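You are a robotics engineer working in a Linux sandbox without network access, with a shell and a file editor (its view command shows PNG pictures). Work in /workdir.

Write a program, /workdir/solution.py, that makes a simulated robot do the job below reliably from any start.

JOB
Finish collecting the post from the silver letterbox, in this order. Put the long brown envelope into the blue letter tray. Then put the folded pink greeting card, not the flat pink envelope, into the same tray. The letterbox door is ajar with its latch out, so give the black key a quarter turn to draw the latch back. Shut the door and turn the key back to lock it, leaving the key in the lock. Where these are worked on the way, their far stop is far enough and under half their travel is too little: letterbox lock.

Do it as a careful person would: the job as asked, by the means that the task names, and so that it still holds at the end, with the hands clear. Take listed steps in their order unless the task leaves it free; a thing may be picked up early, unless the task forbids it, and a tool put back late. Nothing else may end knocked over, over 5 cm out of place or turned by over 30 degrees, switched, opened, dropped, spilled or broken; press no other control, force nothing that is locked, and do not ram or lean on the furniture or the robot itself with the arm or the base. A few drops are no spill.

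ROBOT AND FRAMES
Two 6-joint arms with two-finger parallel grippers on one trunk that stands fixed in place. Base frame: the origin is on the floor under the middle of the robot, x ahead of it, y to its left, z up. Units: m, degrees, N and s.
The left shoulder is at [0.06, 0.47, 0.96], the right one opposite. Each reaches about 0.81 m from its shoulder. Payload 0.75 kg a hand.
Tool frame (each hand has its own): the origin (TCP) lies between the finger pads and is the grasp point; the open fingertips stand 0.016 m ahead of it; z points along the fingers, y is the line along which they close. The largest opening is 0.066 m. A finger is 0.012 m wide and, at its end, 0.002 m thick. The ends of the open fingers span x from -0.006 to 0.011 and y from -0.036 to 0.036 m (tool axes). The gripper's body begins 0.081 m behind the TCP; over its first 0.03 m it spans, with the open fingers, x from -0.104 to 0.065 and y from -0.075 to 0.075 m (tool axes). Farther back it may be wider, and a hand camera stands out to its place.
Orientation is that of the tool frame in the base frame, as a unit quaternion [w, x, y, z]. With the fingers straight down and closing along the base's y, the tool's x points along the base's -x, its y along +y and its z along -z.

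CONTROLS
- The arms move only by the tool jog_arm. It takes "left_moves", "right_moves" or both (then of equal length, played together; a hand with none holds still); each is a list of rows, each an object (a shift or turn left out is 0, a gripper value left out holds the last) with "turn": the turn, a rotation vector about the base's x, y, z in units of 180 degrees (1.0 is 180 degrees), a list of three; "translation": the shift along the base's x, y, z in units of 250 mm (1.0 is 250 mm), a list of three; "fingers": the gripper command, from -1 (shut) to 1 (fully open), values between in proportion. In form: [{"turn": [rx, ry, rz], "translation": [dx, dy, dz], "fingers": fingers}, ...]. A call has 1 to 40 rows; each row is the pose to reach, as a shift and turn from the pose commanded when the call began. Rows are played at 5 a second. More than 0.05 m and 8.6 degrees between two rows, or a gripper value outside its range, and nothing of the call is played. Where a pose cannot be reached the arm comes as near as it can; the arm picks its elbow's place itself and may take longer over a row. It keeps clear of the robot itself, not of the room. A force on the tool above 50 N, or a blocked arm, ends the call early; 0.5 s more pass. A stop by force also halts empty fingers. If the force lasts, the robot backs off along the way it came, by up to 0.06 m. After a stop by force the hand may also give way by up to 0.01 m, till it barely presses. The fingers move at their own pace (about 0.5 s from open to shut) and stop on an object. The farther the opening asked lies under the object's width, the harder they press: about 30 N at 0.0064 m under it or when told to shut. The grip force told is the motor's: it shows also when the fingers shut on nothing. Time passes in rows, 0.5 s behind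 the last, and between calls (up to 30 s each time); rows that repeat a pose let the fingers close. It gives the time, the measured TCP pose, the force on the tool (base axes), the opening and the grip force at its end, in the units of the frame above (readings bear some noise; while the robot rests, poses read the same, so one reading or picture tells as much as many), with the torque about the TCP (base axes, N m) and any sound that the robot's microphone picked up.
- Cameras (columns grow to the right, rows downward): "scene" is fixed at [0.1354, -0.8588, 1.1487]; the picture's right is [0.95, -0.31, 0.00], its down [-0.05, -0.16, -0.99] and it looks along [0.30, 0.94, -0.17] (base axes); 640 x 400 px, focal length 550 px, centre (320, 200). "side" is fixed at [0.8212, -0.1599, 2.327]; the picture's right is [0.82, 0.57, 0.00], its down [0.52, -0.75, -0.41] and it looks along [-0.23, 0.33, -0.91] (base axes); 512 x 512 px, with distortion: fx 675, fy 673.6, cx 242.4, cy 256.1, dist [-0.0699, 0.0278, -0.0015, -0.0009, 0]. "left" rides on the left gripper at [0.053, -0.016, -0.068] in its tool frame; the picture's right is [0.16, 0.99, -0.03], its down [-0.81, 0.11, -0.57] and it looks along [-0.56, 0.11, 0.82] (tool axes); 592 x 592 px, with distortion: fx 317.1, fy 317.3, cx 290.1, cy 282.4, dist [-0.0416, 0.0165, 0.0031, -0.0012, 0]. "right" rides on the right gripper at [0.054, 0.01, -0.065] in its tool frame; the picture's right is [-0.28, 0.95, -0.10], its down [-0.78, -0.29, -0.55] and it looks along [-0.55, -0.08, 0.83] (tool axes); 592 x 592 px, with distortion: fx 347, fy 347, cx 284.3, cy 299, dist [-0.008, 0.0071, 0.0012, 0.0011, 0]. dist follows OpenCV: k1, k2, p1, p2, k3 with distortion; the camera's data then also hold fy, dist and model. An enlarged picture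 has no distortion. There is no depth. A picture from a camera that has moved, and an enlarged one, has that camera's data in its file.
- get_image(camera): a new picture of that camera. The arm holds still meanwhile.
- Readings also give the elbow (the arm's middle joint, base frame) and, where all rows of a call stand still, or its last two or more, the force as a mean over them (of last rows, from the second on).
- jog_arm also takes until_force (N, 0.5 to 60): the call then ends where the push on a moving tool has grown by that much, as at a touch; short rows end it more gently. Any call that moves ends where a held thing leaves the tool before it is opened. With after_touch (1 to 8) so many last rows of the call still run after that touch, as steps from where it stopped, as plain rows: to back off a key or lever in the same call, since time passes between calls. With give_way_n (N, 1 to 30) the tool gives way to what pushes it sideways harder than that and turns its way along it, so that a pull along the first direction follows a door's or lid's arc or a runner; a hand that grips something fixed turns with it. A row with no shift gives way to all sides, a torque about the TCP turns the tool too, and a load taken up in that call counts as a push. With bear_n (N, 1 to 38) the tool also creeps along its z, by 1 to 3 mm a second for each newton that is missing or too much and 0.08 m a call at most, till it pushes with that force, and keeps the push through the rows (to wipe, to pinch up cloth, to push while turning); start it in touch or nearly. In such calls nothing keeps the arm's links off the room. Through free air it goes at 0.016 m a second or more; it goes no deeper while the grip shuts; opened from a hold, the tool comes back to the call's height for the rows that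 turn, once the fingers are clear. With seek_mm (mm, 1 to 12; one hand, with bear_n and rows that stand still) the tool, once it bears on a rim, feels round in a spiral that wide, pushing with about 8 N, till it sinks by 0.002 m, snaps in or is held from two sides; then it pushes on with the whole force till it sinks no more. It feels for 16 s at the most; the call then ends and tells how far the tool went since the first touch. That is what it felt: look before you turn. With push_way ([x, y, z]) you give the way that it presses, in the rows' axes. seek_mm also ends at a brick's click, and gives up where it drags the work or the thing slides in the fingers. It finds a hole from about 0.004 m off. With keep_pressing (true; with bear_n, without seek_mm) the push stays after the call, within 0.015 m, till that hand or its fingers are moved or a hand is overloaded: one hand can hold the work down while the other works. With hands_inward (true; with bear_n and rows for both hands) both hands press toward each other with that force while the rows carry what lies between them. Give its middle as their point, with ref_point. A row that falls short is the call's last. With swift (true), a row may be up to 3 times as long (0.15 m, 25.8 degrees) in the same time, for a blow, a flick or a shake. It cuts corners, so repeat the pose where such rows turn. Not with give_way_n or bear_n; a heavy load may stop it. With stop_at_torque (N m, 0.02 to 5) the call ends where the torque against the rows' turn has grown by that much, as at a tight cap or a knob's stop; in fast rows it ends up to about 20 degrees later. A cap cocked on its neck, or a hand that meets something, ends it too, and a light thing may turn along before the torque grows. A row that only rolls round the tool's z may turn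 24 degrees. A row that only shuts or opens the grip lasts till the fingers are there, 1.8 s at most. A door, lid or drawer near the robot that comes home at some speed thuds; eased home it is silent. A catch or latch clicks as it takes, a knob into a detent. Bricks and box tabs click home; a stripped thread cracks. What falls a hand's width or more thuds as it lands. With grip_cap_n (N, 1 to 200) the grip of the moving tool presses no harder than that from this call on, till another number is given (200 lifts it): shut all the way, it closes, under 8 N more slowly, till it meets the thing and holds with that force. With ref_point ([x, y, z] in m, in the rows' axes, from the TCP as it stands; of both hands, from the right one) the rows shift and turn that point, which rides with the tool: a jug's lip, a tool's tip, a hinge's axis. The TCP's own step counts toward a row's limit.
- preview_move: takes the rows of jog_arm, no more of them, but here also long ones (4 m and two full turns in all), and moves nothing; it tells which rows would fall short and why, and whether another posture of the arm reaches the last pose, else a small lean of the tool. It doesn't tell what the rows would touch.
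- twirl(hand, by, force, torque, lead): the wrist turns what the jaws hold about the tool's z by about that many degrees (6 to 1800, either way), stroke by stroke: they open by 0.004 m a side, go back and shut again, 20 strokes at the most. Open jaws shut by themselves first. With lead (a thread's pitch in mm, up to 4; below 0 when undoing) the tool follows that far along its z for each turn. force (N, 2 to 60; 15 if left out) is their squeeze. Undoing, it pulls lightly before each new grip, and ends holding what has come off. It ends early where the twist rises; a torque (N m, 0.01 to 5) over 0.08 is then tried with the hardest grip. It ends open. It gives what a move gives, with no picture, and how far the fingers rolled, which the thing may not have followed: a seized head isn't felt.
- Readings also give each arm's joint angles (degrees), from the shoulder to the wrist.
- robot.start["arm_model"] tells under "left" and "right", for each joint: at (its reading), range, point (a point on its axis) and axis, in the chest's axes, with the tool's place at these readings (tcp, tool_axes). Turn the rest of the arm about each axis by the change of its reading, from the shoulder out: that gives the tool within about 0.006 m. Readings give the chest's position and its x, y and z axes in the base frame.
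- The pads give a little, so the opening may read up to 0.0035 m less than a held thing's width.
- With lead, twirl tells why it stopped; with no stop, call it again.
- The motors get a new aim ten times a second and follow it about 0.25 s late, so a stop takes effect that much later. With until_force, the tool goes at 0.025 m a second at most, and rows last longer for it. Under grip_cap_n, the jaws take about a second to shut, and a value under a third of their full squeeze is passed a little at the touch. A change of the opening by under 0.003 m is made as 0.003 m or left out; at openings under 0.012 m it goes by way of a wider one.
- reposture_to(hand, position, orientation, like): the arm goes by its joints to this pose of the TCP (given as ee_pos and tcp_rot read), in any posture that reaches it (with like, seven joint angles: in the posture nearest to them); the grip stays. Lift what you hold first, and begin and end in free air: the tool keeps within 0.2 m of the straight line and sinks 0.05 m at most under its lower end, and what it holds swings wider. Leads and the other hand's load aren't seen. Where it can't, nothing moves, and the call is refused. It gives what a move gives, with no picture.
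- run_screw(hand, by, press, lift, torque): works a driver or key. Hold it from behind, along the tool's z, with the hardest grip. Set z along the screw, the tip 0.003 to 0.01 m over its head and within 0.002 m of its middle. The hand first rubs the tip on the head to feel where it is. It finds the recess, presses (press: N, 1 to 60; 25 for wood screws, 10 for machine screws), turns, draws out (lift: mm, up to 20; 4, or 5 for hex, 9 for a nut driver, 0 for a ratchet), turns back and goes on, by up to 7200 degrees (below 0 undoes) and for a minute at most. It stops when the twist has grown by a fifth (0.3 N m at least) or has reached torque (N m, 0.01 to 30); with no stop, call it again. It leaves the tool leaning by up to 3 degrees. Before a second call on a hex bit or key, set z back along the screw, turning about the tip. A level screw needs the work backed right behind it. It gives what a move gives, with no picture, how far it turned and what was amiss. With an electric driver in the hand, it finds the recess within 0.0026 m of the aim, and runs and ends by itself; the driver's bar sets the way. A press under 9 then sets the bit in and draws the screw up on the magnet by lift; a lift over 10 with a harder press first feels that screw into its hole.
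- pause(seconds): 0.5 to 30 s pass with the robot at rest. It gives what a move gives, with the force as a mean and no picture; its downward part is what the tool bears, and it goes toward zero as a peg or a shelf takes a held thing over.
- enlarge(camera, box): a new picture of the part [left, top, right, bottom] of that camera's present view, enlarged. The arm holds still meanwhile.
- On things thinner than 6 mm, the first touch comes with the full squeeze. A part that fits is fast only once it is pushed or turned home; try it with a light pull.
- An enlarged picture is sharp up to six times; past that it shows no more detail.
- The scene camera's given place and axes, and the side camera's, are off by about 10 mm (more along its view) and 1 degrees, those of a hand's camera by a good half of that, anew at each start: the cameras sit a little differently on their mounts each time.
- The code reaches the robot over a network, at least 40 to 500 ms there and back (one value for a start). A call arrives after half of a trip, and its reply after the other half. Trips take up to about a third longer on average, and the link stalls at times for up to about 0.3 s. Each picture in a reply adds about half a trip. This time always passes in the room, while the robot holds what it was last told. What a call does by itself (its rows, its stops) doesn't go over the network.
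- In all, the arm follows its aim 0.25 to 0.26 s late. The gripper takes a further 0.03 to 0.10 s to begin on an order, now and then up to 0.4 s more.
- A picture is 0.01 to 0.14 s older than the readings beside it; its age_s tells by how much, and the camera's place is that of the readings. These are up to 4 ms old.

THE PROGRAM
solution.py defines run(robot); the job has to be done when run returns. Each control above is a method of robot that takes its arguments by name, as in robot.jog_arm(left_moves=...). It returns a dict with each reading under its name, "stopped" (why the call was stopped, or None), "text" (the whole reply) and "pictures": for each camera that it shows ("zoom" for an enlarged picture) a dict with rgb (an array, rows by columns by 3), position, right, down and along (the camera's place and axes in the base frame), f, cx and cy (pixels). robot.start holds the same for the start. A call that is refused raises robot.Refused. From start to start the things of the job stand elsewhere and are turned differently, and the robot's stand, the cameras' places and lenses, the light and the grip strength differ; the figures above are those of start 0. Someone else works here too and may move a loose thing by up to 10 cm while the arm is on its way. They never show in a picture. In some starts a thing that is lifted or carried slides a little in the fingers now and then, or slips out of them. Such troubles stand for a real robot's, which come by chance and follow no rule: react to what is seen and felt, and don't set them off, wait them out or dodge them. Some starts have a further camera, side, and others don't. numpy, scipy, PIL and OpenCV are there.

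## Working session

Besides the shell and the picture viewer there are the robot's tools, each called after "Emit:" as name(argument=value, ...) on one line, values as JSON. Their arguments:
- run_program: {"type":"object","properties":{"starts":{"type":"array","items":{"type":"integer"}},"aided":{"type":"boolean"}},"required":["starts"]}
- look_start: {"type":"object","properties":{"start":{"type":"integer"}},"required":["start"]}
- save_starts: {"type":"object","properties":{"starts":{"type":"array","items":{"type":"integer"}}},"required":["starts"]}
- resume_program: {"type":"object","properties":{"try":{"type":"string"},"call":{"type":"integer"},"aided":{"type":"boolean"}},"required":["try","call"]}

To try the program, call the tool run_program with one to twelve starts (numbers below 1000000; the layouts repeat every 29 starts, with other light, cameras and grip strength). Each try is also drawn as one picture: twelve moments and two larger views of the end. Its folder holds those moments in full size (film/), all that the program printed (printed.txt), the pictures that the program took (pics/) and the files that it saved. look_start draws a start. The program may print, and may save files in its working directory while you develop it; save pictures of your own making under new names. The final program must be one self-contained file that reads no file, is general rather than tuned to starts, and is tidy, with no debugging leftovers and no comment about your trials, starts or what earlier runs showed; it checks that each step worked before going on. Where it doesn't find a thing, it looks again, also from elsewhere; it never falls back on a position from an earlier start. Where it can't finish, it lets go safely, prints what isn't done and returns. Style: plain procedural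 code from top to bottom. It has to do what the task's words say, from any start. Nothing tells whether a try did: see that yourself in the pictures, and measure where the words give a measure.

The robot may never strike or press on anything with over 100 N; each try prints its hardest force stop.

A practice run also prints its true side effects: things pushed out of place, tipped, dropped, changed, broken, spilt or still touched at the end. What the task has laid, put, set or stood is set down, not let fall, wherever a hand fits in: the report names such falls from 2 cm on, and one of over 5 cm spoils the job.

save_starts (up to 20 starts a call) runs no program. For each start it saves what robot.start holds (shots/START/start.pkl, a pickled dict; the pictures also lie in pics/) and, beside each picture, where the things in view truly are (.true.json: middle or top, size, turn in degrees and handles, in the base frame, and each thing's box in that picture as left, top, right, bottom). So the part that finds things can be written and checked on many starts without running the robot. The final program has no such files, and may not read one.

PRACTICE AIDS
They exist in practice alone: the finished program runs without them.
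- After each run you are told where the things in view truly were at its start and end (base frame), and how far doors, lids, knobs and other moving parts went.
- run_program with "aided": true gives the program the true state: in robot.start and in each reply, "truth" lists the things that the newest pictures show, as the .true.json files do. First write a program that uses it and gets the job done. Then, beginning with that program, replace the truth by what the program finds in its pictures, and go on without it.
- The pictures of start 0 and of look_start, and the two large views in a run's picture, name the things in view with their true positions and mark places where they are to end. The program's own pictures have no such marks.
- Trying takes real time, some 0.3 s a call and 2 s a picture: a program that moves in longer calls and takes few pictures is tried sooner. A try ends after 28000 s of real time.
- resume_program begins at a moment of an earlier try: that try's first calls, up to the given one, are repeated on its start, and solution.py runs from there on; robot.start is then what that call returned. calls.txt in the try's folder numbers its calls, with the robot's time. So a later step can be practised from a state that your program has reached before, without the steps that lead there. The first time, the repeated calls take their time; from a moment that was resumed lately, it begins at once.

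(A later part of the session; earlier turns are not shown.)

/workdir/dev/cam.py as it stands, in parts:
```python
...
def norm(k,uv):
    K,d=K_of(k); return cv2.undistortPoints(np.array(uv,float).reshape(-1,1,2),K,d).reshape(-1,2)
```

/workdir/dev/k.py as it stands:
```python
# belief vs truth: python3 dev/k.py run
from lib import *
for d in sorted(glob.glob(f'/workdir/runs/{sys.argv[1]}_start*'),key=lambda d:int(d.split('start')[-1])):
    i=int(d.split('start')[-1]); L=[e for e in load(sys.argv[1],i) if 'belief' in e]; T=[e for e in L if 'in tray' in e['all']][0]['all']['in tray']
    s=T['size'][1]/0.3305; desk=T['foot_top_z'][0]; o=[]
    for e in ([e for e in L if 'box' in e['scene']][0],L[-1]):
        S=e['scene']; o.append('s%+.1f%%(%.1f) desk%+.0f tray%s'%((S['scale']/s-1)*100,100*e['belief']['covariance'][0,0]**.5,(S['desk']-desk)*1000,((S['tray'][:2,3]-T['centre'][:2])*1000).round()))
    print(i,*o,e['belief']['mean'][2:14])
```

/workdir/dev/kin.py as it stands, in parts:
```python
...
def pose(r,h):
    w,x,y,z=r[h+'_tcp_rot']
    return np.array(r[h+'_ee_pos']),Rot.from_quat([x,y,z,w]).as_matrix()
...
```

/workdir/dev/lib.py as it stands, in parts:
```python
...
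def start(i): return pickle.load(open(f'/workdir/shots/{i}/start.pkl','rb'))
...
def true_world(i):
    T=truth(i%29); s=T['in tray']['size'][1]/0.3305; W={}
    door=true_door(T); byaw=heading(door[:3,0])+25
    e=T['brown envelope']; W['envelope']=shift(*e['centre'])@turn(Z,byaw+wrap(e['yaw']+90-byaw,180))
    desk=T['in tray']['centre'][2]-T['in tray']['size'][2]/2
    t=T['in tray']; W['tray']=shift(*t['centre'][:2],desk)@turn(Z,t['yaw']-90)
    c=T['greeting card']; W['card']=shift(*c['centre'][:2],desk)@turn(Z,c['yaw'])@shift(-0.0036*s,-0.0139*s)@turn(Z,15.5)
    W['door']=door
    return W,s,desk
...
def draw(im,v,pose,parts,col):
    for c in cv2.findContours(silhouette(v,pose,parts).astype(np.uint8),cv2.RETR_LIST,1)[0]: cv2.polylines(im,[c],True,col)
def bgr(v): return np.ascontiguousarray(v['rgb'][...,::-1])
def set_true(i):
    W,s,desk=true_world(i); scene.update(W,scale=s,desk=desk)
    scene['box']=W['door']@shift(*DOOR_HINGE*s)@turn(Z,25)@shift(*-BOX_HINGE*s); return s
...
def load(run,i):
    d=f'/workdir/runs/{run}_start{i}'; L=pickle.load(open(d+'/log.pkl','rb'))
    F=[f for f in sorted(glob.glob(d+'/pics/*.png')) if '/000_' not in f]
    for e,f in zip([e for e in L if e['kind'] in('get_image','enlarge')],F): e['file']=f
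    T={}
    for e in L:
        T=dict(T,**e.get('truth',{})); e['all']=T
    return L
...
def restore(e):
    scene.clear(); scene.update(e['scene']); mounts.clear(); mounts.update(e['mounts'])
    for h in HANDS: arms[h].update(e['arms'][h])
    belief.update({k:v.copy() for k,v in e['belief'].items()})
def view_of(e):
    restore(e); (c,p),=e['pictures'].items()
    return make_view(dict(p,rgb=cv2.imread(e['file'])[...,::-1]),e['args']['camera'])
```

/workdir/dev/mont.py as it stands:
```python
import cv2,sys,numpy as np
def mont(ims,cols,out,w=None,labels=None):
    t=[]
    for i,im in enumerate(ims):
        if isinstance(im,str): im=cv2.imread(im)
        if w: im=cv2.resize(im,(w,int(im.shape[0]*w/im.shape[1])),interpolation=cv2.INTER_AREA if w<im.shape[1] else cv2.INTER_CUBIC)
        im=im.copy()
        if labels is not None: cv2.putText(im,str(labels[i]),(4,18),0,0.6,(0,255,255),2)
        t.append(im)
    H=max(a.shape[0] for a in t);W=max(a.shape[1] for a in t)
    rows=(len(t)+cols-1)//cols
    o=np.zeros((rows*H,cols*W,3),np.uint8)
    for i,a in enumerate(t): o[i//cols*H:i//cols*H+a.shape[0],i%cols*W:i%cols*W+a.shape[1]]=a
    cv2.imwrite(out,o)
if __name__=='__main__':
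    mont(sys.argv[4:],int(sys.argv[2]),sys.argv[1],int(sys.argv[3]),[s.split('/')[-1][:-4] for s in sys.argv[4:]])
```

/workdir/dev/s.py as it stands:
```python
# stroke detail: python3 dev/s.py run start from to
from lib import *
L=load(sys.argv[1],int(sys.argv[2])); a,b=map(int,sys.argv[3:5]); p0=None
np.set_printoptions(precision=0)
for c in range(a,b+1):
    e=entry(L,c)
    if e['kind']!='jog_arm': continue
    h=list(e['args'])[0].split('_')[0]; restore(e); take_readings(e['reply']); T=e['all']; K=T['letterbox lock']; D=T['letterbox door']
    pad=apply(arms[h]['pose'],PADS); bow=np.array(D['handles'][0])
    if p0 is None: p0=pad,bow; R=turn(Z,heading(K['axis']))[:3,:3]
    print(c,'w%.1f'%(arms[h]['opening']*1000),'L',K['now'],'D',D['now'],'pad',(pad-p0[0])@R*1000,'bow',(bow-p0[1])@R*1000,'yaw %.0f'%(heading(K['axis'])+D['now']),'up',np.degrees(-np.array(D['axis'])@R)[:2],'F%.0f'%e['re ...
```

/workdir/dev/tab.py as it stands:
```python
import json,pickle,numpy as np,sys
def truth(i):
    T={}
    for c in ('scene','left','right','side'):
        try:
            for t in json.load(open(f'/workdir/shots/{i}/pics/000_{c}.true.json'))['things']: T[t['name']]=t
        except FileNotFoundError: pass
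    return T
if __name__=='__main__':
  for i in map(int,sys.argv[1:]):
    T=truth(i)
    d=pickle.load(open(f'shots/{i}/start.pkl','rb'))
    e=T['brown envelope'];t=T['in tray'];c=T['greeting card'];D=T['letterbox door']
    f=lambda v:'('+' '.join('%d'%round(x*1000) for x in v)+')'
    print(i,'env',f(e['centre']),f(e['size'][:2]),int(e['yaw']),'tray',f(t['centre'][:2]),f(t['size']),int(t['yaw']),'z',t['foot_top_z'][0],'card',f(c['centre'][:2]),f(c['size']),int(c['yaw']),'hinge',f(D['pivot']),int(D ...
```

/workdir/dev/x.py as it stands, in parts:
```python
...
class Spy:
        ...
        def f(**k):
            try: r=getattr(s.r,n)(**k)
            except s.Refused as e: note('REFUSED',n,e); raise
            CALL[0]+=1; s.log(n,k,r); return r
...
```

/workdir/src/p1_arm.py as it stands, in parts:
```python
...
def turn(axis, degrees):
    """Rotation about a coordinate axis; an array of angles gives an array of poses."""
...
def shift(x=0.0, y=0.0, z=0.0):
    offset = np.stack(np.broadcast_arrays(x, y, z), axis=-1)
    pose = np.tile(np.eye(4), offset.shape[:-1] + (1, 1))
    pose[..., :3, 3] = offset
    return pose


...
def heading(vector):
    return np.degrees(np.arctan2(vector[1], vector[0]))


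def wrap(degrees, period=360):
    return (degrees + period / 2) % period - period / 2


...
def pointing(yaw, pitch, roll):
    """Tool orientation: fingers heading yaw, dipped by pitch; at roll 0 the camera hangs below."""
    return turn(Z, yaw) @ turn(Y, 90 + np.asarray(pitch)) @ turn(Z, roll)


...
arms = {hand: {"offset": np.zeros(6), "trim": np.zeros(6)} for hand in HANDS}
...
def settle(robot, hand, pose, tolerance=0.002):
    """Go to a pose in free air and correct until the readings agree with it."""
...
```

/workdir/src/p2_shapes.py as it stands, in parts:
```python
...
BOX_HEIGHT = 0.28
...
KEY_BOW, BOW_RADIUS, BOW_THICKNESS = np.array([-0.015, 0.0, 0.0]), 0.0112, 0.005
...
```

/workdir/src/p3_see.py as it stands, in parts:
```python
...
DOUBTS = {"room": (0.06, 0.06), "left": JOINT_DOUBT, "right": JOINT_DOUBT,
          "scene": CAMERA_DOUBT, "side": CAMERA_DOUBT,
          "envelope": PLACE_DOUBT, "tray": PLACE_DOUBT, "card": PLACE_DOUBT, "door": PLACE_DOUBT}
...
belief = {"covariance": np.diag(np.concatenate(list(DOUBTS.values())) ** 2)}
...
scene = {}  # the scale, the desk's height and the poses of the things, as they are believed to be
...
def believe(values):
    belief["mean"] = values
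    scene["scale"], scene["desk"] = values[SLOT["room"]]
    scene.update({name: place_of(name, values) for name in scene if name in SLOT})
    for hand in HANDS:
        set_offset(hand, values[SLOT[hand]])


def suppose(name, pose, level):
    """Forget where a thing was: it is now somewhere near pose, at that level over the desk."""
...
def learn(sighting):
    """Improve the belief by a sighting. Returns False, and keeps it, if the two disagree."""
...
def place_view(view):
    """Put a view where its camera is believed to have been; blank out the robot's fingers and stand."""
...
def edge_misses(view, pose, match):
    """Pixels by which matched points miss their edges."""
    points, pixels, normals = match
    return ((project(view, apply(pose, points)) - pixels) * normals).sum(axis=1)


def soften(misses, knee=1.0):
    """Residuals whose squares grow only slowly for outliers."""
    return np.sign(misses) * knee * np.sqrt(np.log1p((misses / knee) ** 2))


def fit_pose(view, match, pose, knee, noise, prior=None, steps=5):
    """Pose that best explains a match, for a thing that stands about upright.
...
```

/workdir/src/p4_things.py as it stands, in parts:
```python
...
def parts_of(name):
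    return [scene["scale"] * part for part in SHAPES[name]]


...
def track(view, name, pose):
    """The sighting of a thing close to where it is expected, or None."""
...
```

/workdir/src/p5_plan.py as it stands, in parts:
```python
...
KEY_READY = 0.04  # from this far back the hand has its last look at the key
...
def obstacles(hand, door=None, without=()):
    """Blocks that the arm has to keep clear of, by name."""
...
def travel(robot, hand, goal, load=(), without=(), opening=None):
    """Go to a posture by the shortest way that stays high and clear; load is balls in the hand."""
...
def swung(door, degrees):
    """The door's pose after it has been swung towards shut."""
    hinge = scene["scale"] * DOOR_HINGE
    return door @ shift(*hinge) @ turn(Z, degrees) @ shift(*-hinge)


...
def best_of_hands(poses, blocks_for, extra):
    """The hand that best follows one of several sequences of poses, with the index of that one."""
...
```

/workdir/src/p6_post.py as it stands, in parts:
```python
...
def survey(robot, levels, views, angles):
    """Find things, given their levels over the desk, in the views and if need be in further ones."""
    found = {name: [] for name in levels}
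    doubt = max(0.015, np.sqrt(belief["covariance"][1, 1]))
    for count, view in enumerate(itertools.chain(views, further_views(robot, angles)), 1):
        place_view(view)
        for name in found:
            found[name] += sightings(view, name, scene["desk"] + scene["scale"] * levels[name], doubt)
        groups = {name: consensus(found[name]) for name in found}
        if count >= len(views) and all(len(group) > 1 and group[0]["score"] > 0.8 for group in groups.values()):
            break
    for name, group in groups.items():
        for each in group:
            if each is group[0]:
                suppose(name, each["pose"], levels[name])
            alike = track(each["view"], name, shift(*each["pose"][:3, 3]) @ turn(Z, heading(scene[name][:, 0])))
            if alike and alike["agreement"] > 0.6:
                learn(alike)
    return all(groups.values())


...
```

View /workdir/tmp/m.png

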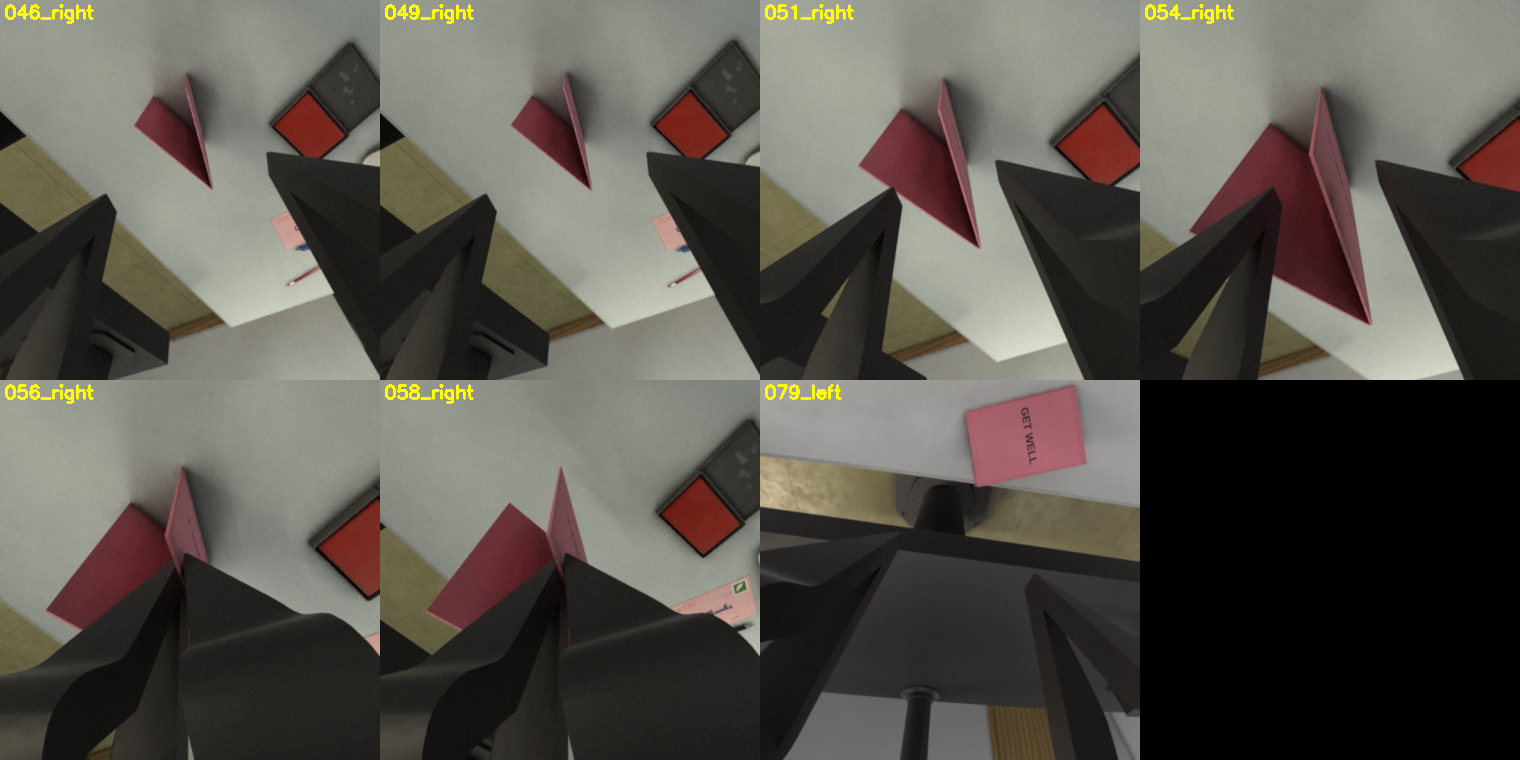

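```bash
cd /workdir
cat > dev/a26.py <<'E'
from lib import *
def kp(door,t,lean,back=0):
    g,l,u=lean; across=u*np.cos(np.radians(t))-l*np.sin(np.radians(t))
    return door@shift(*scene['scale']*KEY_BOW)@turn(X,t)@pointing(-g,across,-90)@shift(-0.0005,0,-0.009-back)
def ps(door,swing,twist,goal):
    leans=list(itertools.product((0,-6,6,-12,12,-20,20),(0,-6,6),(0,6)))
    poses=[[shift(z=0.05)@kp(door,twist,lean,KEY_READY+0.015),kp(door,twist,lean,KEY_READY)]+[kp(swung(door,swing),e,lean) for e in np.linspace(twist,goal,6)] for lean in leans]
    plan=best_of_hands(poses,lambda hand:obstacles(hand,swung(door,swing)),np.sum(np.square(np.array(leans)/[20,8,20]),axis=1))
    return dict(plan,lean=leans[plan['index']])
for i in range(29):
    s=set_true(i); scene.pop('card'); scene.pop('envelope'); d=scene['door']; o=[]
    for a,sw,t,g in ((0,12,0,131),(12,0,0,131),(12,14,93,-41),(12,14,93,-20),(25,1,93,-41)):
        p=ps(swung(d,a),sw,t,g); o.append('%5.1f %s %-11s|'%(min(p['cost'],999),p['hand'][0],p['lean']))
    if i not in (0,1,17,18,22,23,25,26): print('%2d'%i,*o)
E
python3 dev/a26.py; python3 -c "
import pickle;s=pickle.load(open('/workdir/shots/0/start.pkl','rb'));m=s['arm_model']['right'];print(m.keys() if isinstance(m,dict) else m);print(m.get('range'))"
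```

```text
 2 104.8 l (-12, 0, 6)| 104.8 l (-12, 0, 6)|   2.0 l (12, 0, 6) |   1.8 l (20, 0, 6) |   0.4 l (6, 0, 6)  |
 3 116.3 l (-6, 0, 6) |   2.3 l (0, 0, 0)  |   1.7 l (0, 0, 0)  |   1.3 l (6, -6, 6) |   0.5 l (0, 0, 0)  |
 4   0.3 l (6, 0, 6)  |   0.3 l (6, 0, 6)  | 104.0 r (0, -6, 6) |   1.6 r (0, -6, 6) | 103.4 r (0, 0, 0)  |
 5   1.6 l (6, 6, 6)  |   1.6 l (6, 6, 6)  | 102.9 r (0, -6, 6) |   1.5 r (0, -6, 6) | 102.5 r (0, 0, 6)  |
 6   0.9 r (-6, 0, 6) |   0.4 r (0, 0, 6)  |   0.4 r (6, 0, 0)  |   0.4 r (6, 0, 0)  |   0.8 r (6, 0, 6)  |
 7   0.6 l (6, 0, 6)  |   0.6 l (6, 0, 6)  | 134.0 l (12, 6, 6) |   2.7 l (20, 6, 6) | 134.0 l (12, 6, 6) |
 8   1.6 l (6, 6, 6)  |   1.6 l (6, 6, 6)  |   0.9 r (0, 0, 0)  |   0.9 r (6, 0, 6)  |   0.5 r (0, 0, 0)  |
 9   1.6 l (6, 6, 6)  |   1.6 l (6, 6, 6)  |   1.4 r (0, -6, 6) |   1.4 r (0, -6, 6) |   0.8 r (0, 0, 0)  |
10 123.2 l (20, 0, 0) |   0.8 l (-6, 0, 6) |   1.1 l (12, 0, 6) |   1.0 l (12, 0, 6) |   0.2 l (0, 0, 0)  |
11 102.7 l (-12, 0, 6)|   1.6 l (-6, 0, 6) |   1.3 l (12, 0, 6) |   1.0 l (12, 0, 6) |   0.2 l (0, 0, 0)  |
12   1.1 l (6, 0, 6)  |   1.1 l (6, 0, 6)  | 114.2 r (0, -6, 0) | 114.2 r (0, -6, 0) |   1.0 r (0, 0, 0)  |
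13   0.4 l (6, 0, 6)  |   0.4 l (6, 0, 6)  |   0.8 r (0, 0, 0)  |   0.8 r (6, 0, 6)  |   0.3 r (0, 0, 0)  |
14   0.2 l (6, 0, 6)  |   0.2 l (0, 0, 0)  |   1.7 l (12, 6, 6) |   1.4 l (12, 0, 6) |   1.7 l (12, 6, 6) |
15 145.1 r (-6, -6, 0)| 102.6 r (0, -6, 6) |   0.8 r (0, 0, 0)  |   0.7 r (6, 0, 6)  |   0.4 r (0, 0, 0)  |
16 101.9 l (-12, -6, 0)|   1.4 l (-6, 0, 6) |   1.4 l (12, 0, 6) |   1.2 l (20, 0, 6) |   0.2 l (6, 0, 6)  |
19   0.6 l (6, 0, 6)  |   0.6 l (6, 0, 6)  |   1.6 r (0, -6, 6) |   1.4 r (0, -6, 6) |   0.9 r (0, 0, 0)  |
20   3.6 l (-12, 0, 6)|   0.7 l (-6, 0, 6) |   0.7 l (12, 0, 6) |   0.5 l (12, 0, 6) |   0.2 l (0, 0, 0)  |
21 125.3 r (0, 0, 6)  |   0.8 r (0, 0, 0)  |   0.6 r (0, 0, 0)  |   0.5 r (6, 0, 6)  |   0.3 r (0, 0, 0)  |
24   0.4 r (0, 0, 6)  |   0.2 r (0, 0, 0)  |   0.2 r (0, 0, 0)  |   0.1 r (0, 0, 0)  |   0.1 r (0, 0, 0)  |
27 104.9 l (-12, 0, 0)|   2.2 l (-6, 0, 6) |   2.1 l (12, 0, 6) |   1.3 l (20, 0, 6) |   0.2 l (0, 0, 0)  |
28   1.9 r (-12, 0, 0)|   1.0 r (0, 0, 6)  |   0.2 r (6, 0, 0)  |   0.2 r (6, 0, 0)  |   0.0 r (0, 0, 0)  |
dict_keys(['at', 'range', 'point', 'axis', 'slides', 'tcp', 'tool_axes'])
[[-175.0, 175.0], [-104.0, 70.0], [0.0, 0.0], [2.0, 178.0], [-175.0, 175.0], [-105.0, 126.0], [-175.0, 175.0]]
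```

```bash
cd /workdir && python3 - <<'E'
import sys; sys.path.insert(0,'dev')
from lib import *
for r,st in (('019',1),('019',2),('019',4),('019',17),('019',22),('022',17),('022',22),('022',23)):
    L=load(r,st); o=[]
    for e in L:
        T=e.get('truth',{})
        if 'black key' in T and 'letterbox lock' in T:
            K=T['letterbox lock']; v=round(float((np.array(T['black key']['centre'])-K['pivot'])@K['axis']*1000))
            if not o or abs(o[-1][1]-v)>1: o.append((e['call'],v))
    print(r,st,o)
E
```

```text
019 1 [(0, -3)]
019 2 [(0, -2), (80, -4), (81, -2), (104, -4)]
019 4 [(0, -2), (187, -12)]
019 17 [(0, -2), (69, -4), (78, -2)]
019 22 [(0, -2), (115, -4), (116, -13)]
022 17 [(0, -2), (110, -9), (156, -14), (172, -16), (194, -333)]
022 22 [(0, -2)]
022 23 [(0, -2), (76, -4), (115, -2), (119, -4), (124, -2), (146, -4), (151, -12), (168, -14)]
```

```bash
cd /workdir && python3 - <<'E'
p=open('dev/s.py').read()
p=p.replace("'F%.0f'%e['reply'][h+'_grip_force'])","'key',(np.array(k['centre'])-K['pivot'])@turn(Z,heading(K['axis']))[:3,:3]*1000 if (k:=e['truth'].get('black key')) else '',k and 'kyaw %.0f hyaw %.0f'%(wrap(k['yaw']-heading(K['axis']),180),heading(arms[h]['pose'][:,2])-heading(K['axis'])),k and k['tilt'])")
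open('dev/s.py','w').write(p)
E
python3 dev/s.py 019 22 105 118; python3 dev/s.py 019 4 182 189; python3 dev/s.py 022 17 104 115;python3 dev/s.py 022 23 144 153
```

```text
105 w34.7 L 90.0 D 13.5 pad [0. 0. 0.] bow [0. 0. 0.] yaw -6 up [0. 0.] key [-2.  0.  0.] kyaw -1 hyaw -0 90
106 w4.8 L 90.0 D 13.5 pad [-0.  1. -1.] bow [0. 0. 0.] yaw -6 up [0. 0.] key [-2.  0.  0.] kyaw -0 hyaw -0 93
107 w4.8 L 90.0 D -0.0 pad [41. -0. -1.] bow [40. -0.  0.] yaw -6 up [0. 0.] key [-2. -0.  0.] kyaw 1 hyaw 1 94
108 w4.8 L 83.7 D -0.0 pad [41.  0. -1.] bow [42. -1.  0.] yaw -5 up [0. 0.] key [-3.  1.  0.] kyaw 0 hyaw 0 71
109 w4.8 L 59.5 D 0.0 pad [41.  0. -2.] bow [42. -1.  0.] yaw -5 up [0. 0.] key [-2.  1.  0.] kyaw 1 hyaw 0 47
110 w4.8 L 35.7 D 0.0 pad [41.  1. -2.] bow [42. -1.  0.] yaw -5 up [0. 0.] key [-3. -0.  0.] kyaw 0 hyaw 0 23
111 w4.8 L 11.7 D -0.0 pad [41.  1. -1.] bow [43. -1.  1.] yaw -5 up [1. 0.] key [-3. -0.  0.] kyaw 0 hyaw 1 1
112 w4.8 L 5.6 D 0.0 pad [41.  0. -2.] bow [43. -1.  0.] yaw -5 up [0. 0.] key [-3. -0.  0.] kyaw 0 hyaw 0 7
113 w4.8 L -0.0 D -0.0 pad [41.  1. -2.] bow [43. -1.  0.] yaw -5 up [0. 0.] key [-3. -0.  0.] kyaw 0 hyaw 1 13
114 w5.1 L -0.0 D 0.2 pad [41.  0. -2.] bow [43. -1.  0.] yaw -5 up [0. 0.] key [-3.  1.  0.] kyaw 0 hyaw 0 17
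115 w4.8 L -0.0 D 0.0 pad [41.  1. -2.] bow [43. -1.  0.] yaw -5 up [0. 0.] key [-4.  1.  0.] kyaw 0 hyaw 1 10
116 w29.6 L 0.0 D 0.1 pad [41.  1. -2.] bow [43. -1.  0.] yaw -5 up [0. 0.] key [-13.   1.  -2.] kyaw -1 hyaw 1 5
117 w29.6 L 0.0 D 0.1 pad [  7. -10.  -0.] bow [43. -1.  0.] yaw -5 up [0. 0.] key [-14.  -2.  -2.] kyaw 11 hyaw 0 6
118 w65.6 L 0.0 D 0.1 pad [  7. -10.   2.] bow [43. -1.  0.] yaw -5 up [0. 0.] key [-14.  -2.  -2.] kyaw 11 hyaw 0 6
182 w5.3 L 6.0 D 0.1 pad [0. 0. 0.] bow [0. 0. 0.] yaw 15 up [0. 0.] key [-2. -0.  1.] kyaw 3 hyaw -4 4
183 w5.6 L -0.0 D -0.0 pad [ 0.  1. -0.] bow [-1.  1.  0.] yaw 15 up [0. 0.] key [-2. -0.  1.] kyaw 3 hyaw -4 10
184 w5.9 L -0.0 D 0.1 pad [-0.  2. -0.] bow [-0.  2.  0.] yaw 15 up [0. 0.] key [-2. -0.  1.] kyaw 3 hyaw -4 15
185 w6.6 L -0.0 D 0.2 pad [-1.  5. -1.] bow [-2.  4.  0.] yaw 14 up [0. 0.] key [-2. -0.  0.] kyaw 0 hyaw -2 18
186 w4.9 L -0.0 D 0.1 pad [-1.  8.  0.] bow [-3.  4.  0.] yaw 13 up [0. 0.] key [-2.  0.  1.] kyaw -3 hyaw -1 5
187 w29.7 L 0.0 D 0.1 pad [-1.  7. -2.] bow [-3.  4.  0.] yaw 13 up [0. 0.] key [-12.   1.  -1.] kyaw -2 hyaw -1 5
188 w29.7 L 0.0 D 0.1 pad [-37.   5.  -1.] bow [-3.  4.  0.] yaw 13 up [0. 0.] key [-13.   1.  -1.] kyaw -2 hyaw -2 6
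189 w65.8 L 0.0 D 0.1 pad [-37.   6.   1.] bow [-3.  4.  0.] yaw 13 up [0. 0.] key [-13.   1.  -1.] kyaw -2 hyaw -2 6
104 w4.8 L 0.1 D 6.2 pad [0. 0. 0.] bow [0. 0. 0.] yaw 3 up [0. 0.] key [-2.  1.  0.] kyaw -4 hyaw -0 2
106 w5.4 L 0.1 D 6.2 pad [ 1. -1.  1.] bow [ 0. -1.  0.] yaw 3 up [0. 0.] key [-3. -0.  0.] kyaw -2 hyaw -1 15
107 w6.8 L 0.0 D 6.5 pad [ 1. -1.  3.] bow [1. 0. 1.] yaw 2 up [1. 0.] key [-2. -0.  0.] kyaw -2 hyaw 0 19
108 w9.2 L -0.0 D 6.4 pad [-0.  1.  2.] bow [-0.  1.  1.] yaw 2 up [0. 0.] key [-3.  1.  0.] kyaw -2 hyaw 0 20
109 w10.5 L -0.0 D 6.2 pad [ 0. -1.  3.] bow [-0.  2.  0.] yaw 2 up [0. 0.] key [-3.  1.  0.] kyaw 0 hyaw -0 19
110 w0.0 L 0.0 D 6.8 pad [-0.  0.  9.] bow [-1. 17.  0.] yaw 2 up [0. 0.] key [-9.  0.  0.] kyaw -4 hyaw 1 3
113 w40.1 L 0.0 D 6.7 pad [-0.  0.  9.] bow [-1. 17.  0.] yaw 2 up [0. 0.] key [-9.  1.  0.] kyaw -4 hyaw 1 3
114 w40.1 L 0.0 D 6.7 pad [-48.   2.   5.] bow [-1. 17.  0.] yaw 2 up [0. 0.] key [-9.  1.  0.] kyaw -4 hyaw 1 3
115 w66.0 L 0.0 D 6.7 pad [-48.   3.   5.] bow [-1. 17.  0.] yaw 2 up [0. 0.] key [-9.  1.  0.] kyaw -4 hyaw 1 3
144 w5.7 L -0.0 D 6.2 pad [0. 0. 0.] bow [0. 0. 0.] yaw -5 up [0. 0.] key [-3.  0.  0.] kyaw -0 hyaw 1 15
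145 w7.0 L -0.0 D 6.2 pad [-0. -1.  1.] bow [0. 0. 0.] yaw -5 up [0. 0.] key [-3.  0.  0.] kyaw 1 hyaw 1 16
146 w8.5 L -0.0 D 6.2 pad [-1. -2.  2.] bow [0. 0. 0.] yaw -5 up [0. 0.] key [-4.  0.  0.] kyaw -0 hyaw 0 16
147 w9.4 L -0.0 D 6.2 pad [-1. -2.  3.] bow [-0.  1.  0.] yaw -5 up [0. 0.] key [-4.  0.  0.] kyaw -1 hyaw 0 16
148 w10.0 L -0.0 D 6.2 pad [-1. -1.  5.] bow [-0.  2.  0.] yaw -5 up [0. 0.] key [-4.  0.  0.] kyaw -0 hyaw 1 16
150 w4.9 L 0.0 D 6.2 pad [-1. -4. -2.] bow [-1.  4.  0.] yaw -5 up [0. 0.] key [-3.  0.  0.] kyaw 1 hyaw 1 3
151 w40.0 L 0.0 D 7.9 pad [ 0. -2. -1.] bow [-5.  5.  0.] yaw -5 up [0. 0.] key [-12.   1.  -1.] kyaw -5 hyaw 3 4
152 w40.0 L 0.0 D 7.8 pad [-48.  -1.  -5.] bow [-5.  5.  0.] yaw -6 up [0. 0.] key [-12.   1.  -1.] kyaw -7 hyaw 3 4
153 w66.0 L 0.0 D 7.8 pad [-48.  -1.  -5.] bow [-5.  5.  0.] yaw -6 up [0. 0.] key [-12.   1.  -1.] kyaw -7 hyaw 3 4
```

```bash
cd /workdir
python3 dev/k.py 019 | cut -c1-100; python3 dev/k.py 022 | cut -c1-100; cat > dev/a27.py <<'E'
# per-thing scale by replaying EKF with one thing only
from lib import *
import lib
def quiet(*a): pass
lib.note=quiet
for r,st in (('019',1),('019',2),('019',4),('019',17),('019',22),('022',23),('018',5),('018',6)):
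    L=load(r,st); W,s,desk=true_world(st); T0=[e for e in L if 'in tray' in e['all']][0]['all']; desk=T0['in tray']['foot_top_z'][0]; o=[]
    for name,tn in (('tray','in tray'),('envelope','brown envelope'),('card','greeting card')):
        c0=[e for e in L if tn in e['all']][0]['all'][tn]['centre']
        E=[e for e in L if 'file' in e and tn in e['truth'] and np.linalg.norm(np.subtract(e['truth'][tn]['centre'],c0))<0.0015]
        E=[e for e in E if name!='tray' or e['all'].get('brown envelope',{'centre':[0,0,2]})['centre'][2]>desk+0.15]
        V=[view_of(e) for e in E]; last=[e for e in L if 'belief' in e][-1]; restore(last); first=[e for e in L if 'belief' in e and 'box' in e['scene']][0]
        S=[]
        for v in V:
            place_view(v); t=track(v,name,first['scene'][name])
            if t and t['agreement']>0.75: S.append((t,scene['scale']))
        belief['covariance']=np.diag(np.concatenate(list(DOUBTS.values()))**2); suppose(name,first['scene'][name],BOX_HEIGHT*(name=='envelope'))
        m=belief['mean'].copy(); m[1]=desk+(s-m[0])*BOX_HEIGHT*0; belief['covariance'][1,1]=1e-6; believe(m)
        for t,s0 in S:
            p,x,n=t['match']; k=scene['scale']/s0; v=t['view']; eye=v['pose'][:3,3]; pose=t['pose'].copy(); pose[:3,3]=eye+k*(pose[:3,3]-eye)
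            learn(dict(t,match=(p*k,x,n),pose=pose))
        o.append('%s n%d %+.1f(%.1f)'%(name,len(S),100*(scene['scale']/s-1),100*belief['covariance'][0,0]**.5))
    print(st,*o)
E
python3 dev/a27.py
```

```text
0 s+0.6%(0.8) desk-8 tray[ 4. 16.] s-0.1%(0.6) desk-2 tray[ 2. 14.] [-0.   0.3 -0.4  0.7  1.2  0.7  
1 s-2.0%(0.7) desk+6 tray[-2. -1.] s-1.8%(0.4) desk+5 tray[-3. -2.] [-0.8 -0.1  0.1  0.7  0.   0.3 -
2 s-0.4%(0.9) desk-0 tray[-0.  4.] s-1.0%(0.5) desk+3 tray[1. 0.] [-0.3 -0.1 -0.2  1.3  0.1  0.8  0.
4 s-0.9%(0.6) desk-3 tray[14.  3.] s-2.0%(0.4) desk+1 tray[ 7. -5.] [-1.4  0.6 -0.8  2.1 -0.6  1.6 -
17 s-1.5%(0.9) desk-2 tray[ 8. -6.] s-1.7%(0.5) desk+0 tray[ 8. -7.] [ 0.4  0.4 -0.4 -3.1 -1.   2.6 
22 s-0.9%(0.6) desk-0 tray[4. 1.] s-1.1%(0.4) desk-0 tray[4. 3.] [-0.  -0.2 -0.2  1.5  1.  -0.4 -0.5
17 s-1.5%(0.9) desk-2 tray[ 8. -6.] s-1.6%(0.5) desk+2 tray[ 7. -9.] [ 0.4 -0.1 -0.  -3.1 -0.9  2.6 
22 s-1.6%(0.5) desk+2 tray[ 1. -2.] s-1.4%(0.3) desk+1 tray[3. 0.] [-0.1  0.1 -0.   1.5  0.4 -0.5 -0
23 s-1.1%(0.8) desk-2 tray[3. 3.] s-1.3%(0.5) desk+2 tray[-0.  5.] [ 0.6 -0.1  0.1  0.1  1.6  0.   0
1 tray n7 -1.7(0.5) envelope n9 -0.4(0.8) card n13 +0.2(0.9)
2 tray n3 -0.9(0.8) envelope n9 -0.1(0.6) card n12 -0.1(0.9)
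4 tray n7 -3.1(0.6) envelope n7 -0.5(0.7) card n10 -0.1(0.8)
17 tray n8 -1.4(0.9) envelope n9 -0.4(0.9) card n7 -0.9(1.1)
22 tray n10 -2.2(0.5) envelope n8 +0.2(0.8) card n10 +0.1(0.7)
23 tray n6 -1.9(0.7) envelope n9 +0.2(0.9) card n9 -1.0(1.0)
5 tray n7 -2.4(0.5) envelope n9 -0.6(0.8) card n8 -0.3(0.7)
6 tray n7 -1.9(0.6) envelope n7 +0.1(0.7) card n9 +2.0(1.2)
```

```bash
cd /workdir && cat > dev/a28.py <<'E'
from lib import *
import lib
lib.note=lambda *a:None
S=[]; ims=[]
for r,st in (('019',1),('019',4),('019',17),('019',22),('022',23),('018',5),('018',6)):
    L=load(r,st); T0=[e for e in L if 'in tray' in e['all']][0]['all']; desk=T0['in tray']['foot_top_z'][0]
    E=[e for e in L if 'file' in e and 'in tray' in e['truth'] and e['all'].get('brown envelope',{'centre':[0,0,2]})['centre'][2]>desk+0.15]
    V=[view_of(e) for e in E]; last=[e for e in L if 'belief' in e][-1]; restore(last)
    for v in V:
        place_view(v); t=track(v,'tray',scene['tray'])
        if t and t['score']>0.8:
            S.append((t,scene['scale'])); im=bgr(v); draw(im,v,t['pose'],parts_of('tray'),(0,255,255)); p=t['match'][1]; lo=np.maximum(p.min(0)-10,0).astype(int); hi=(p.max(0)+10).astype(int)
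            c=im[lo[1]:hi[1],lo[0]:hi[0]]; k=480/max(c.shape); c=cv2.resize(c,None,fx=k,fy=k); ims.append((np.ptp(p,axis=0).max(),cv2.copyMakeBorder(c,0,480-c.shape[0],0,480-c.shape[1],0)))
ims=[i for _,i in sorted(ims,key=lambda a:-a[0])[:12:2]]
cv2.imwrite('tmp/m.png',np.vstack([np.hstack(ims[:3]),np.hstack(ims[3:6])])); print(len(S))
for t,_ in S: t['view']={k:t['view'][k] for k in ('pose','lens','camera')}
pickle.dump(S,open('tmp/trays.pkl','wb'))
E
python3 dev/a28.py
```

```text
35
```

View /workdir/tmp/m.png

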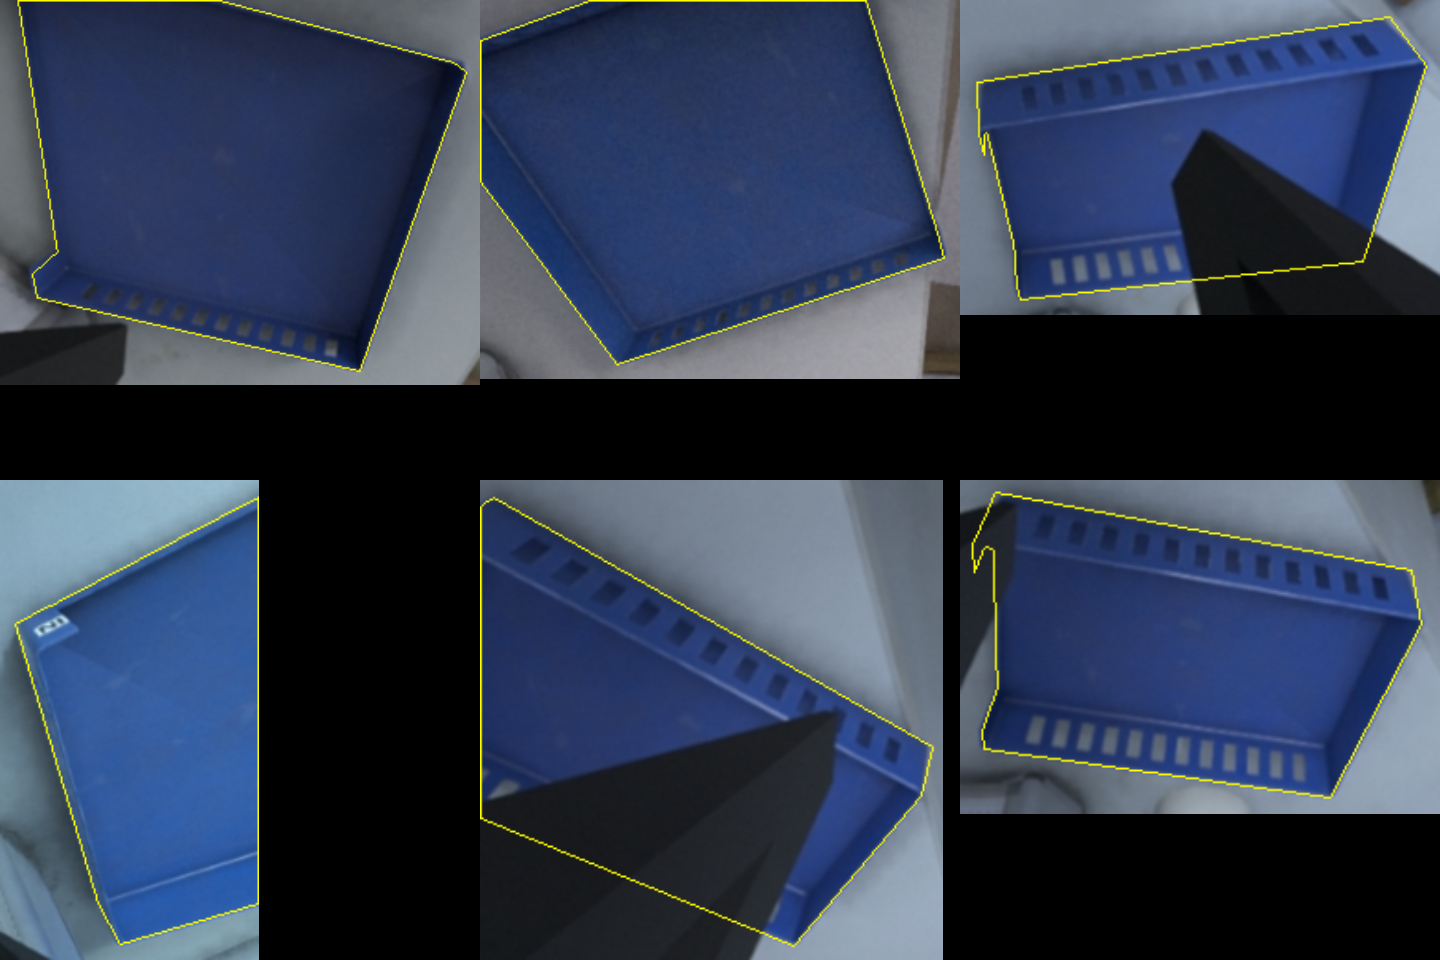

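```bash
cd /workdir && cat > dev/a29.py <<'E'
from lib import *
S=pickle.load(open('tmp/trays.pkl','rb'))
def res(q):
    o=[]
    for t,s in S:
        p,x,n=t['match']; p=p/s; p=p.copy()
        lip=(np.abs(p[:,2]-0.01)<1e-6); p[:,1]*=1+q[0]; p[:,2]*=1+q[1]; p[lip,2]=0.01+q[2]
        m=(p*s,x+q[3]*n,n); pose=fit_pose(t['view'],m,t['pose'],1.0,1.0); o.append(soften(edge_misses(t['view'],pose,m)))
    return np.concatenate(o)
f=least_squares(res,np.zeros(4),diff_step=None,x_scale=[.01,.01,.001,.1]); np.set_printoptions(precision=4); print(f.x,np.std(res(np.zeros(4))),np.std(f.fun))
E
python3 dev/a29.py
```

```text
[-0.0053 -0.0163 -0.0031 -0.4636] 0.5761832973399965 0.5683923125607124
```

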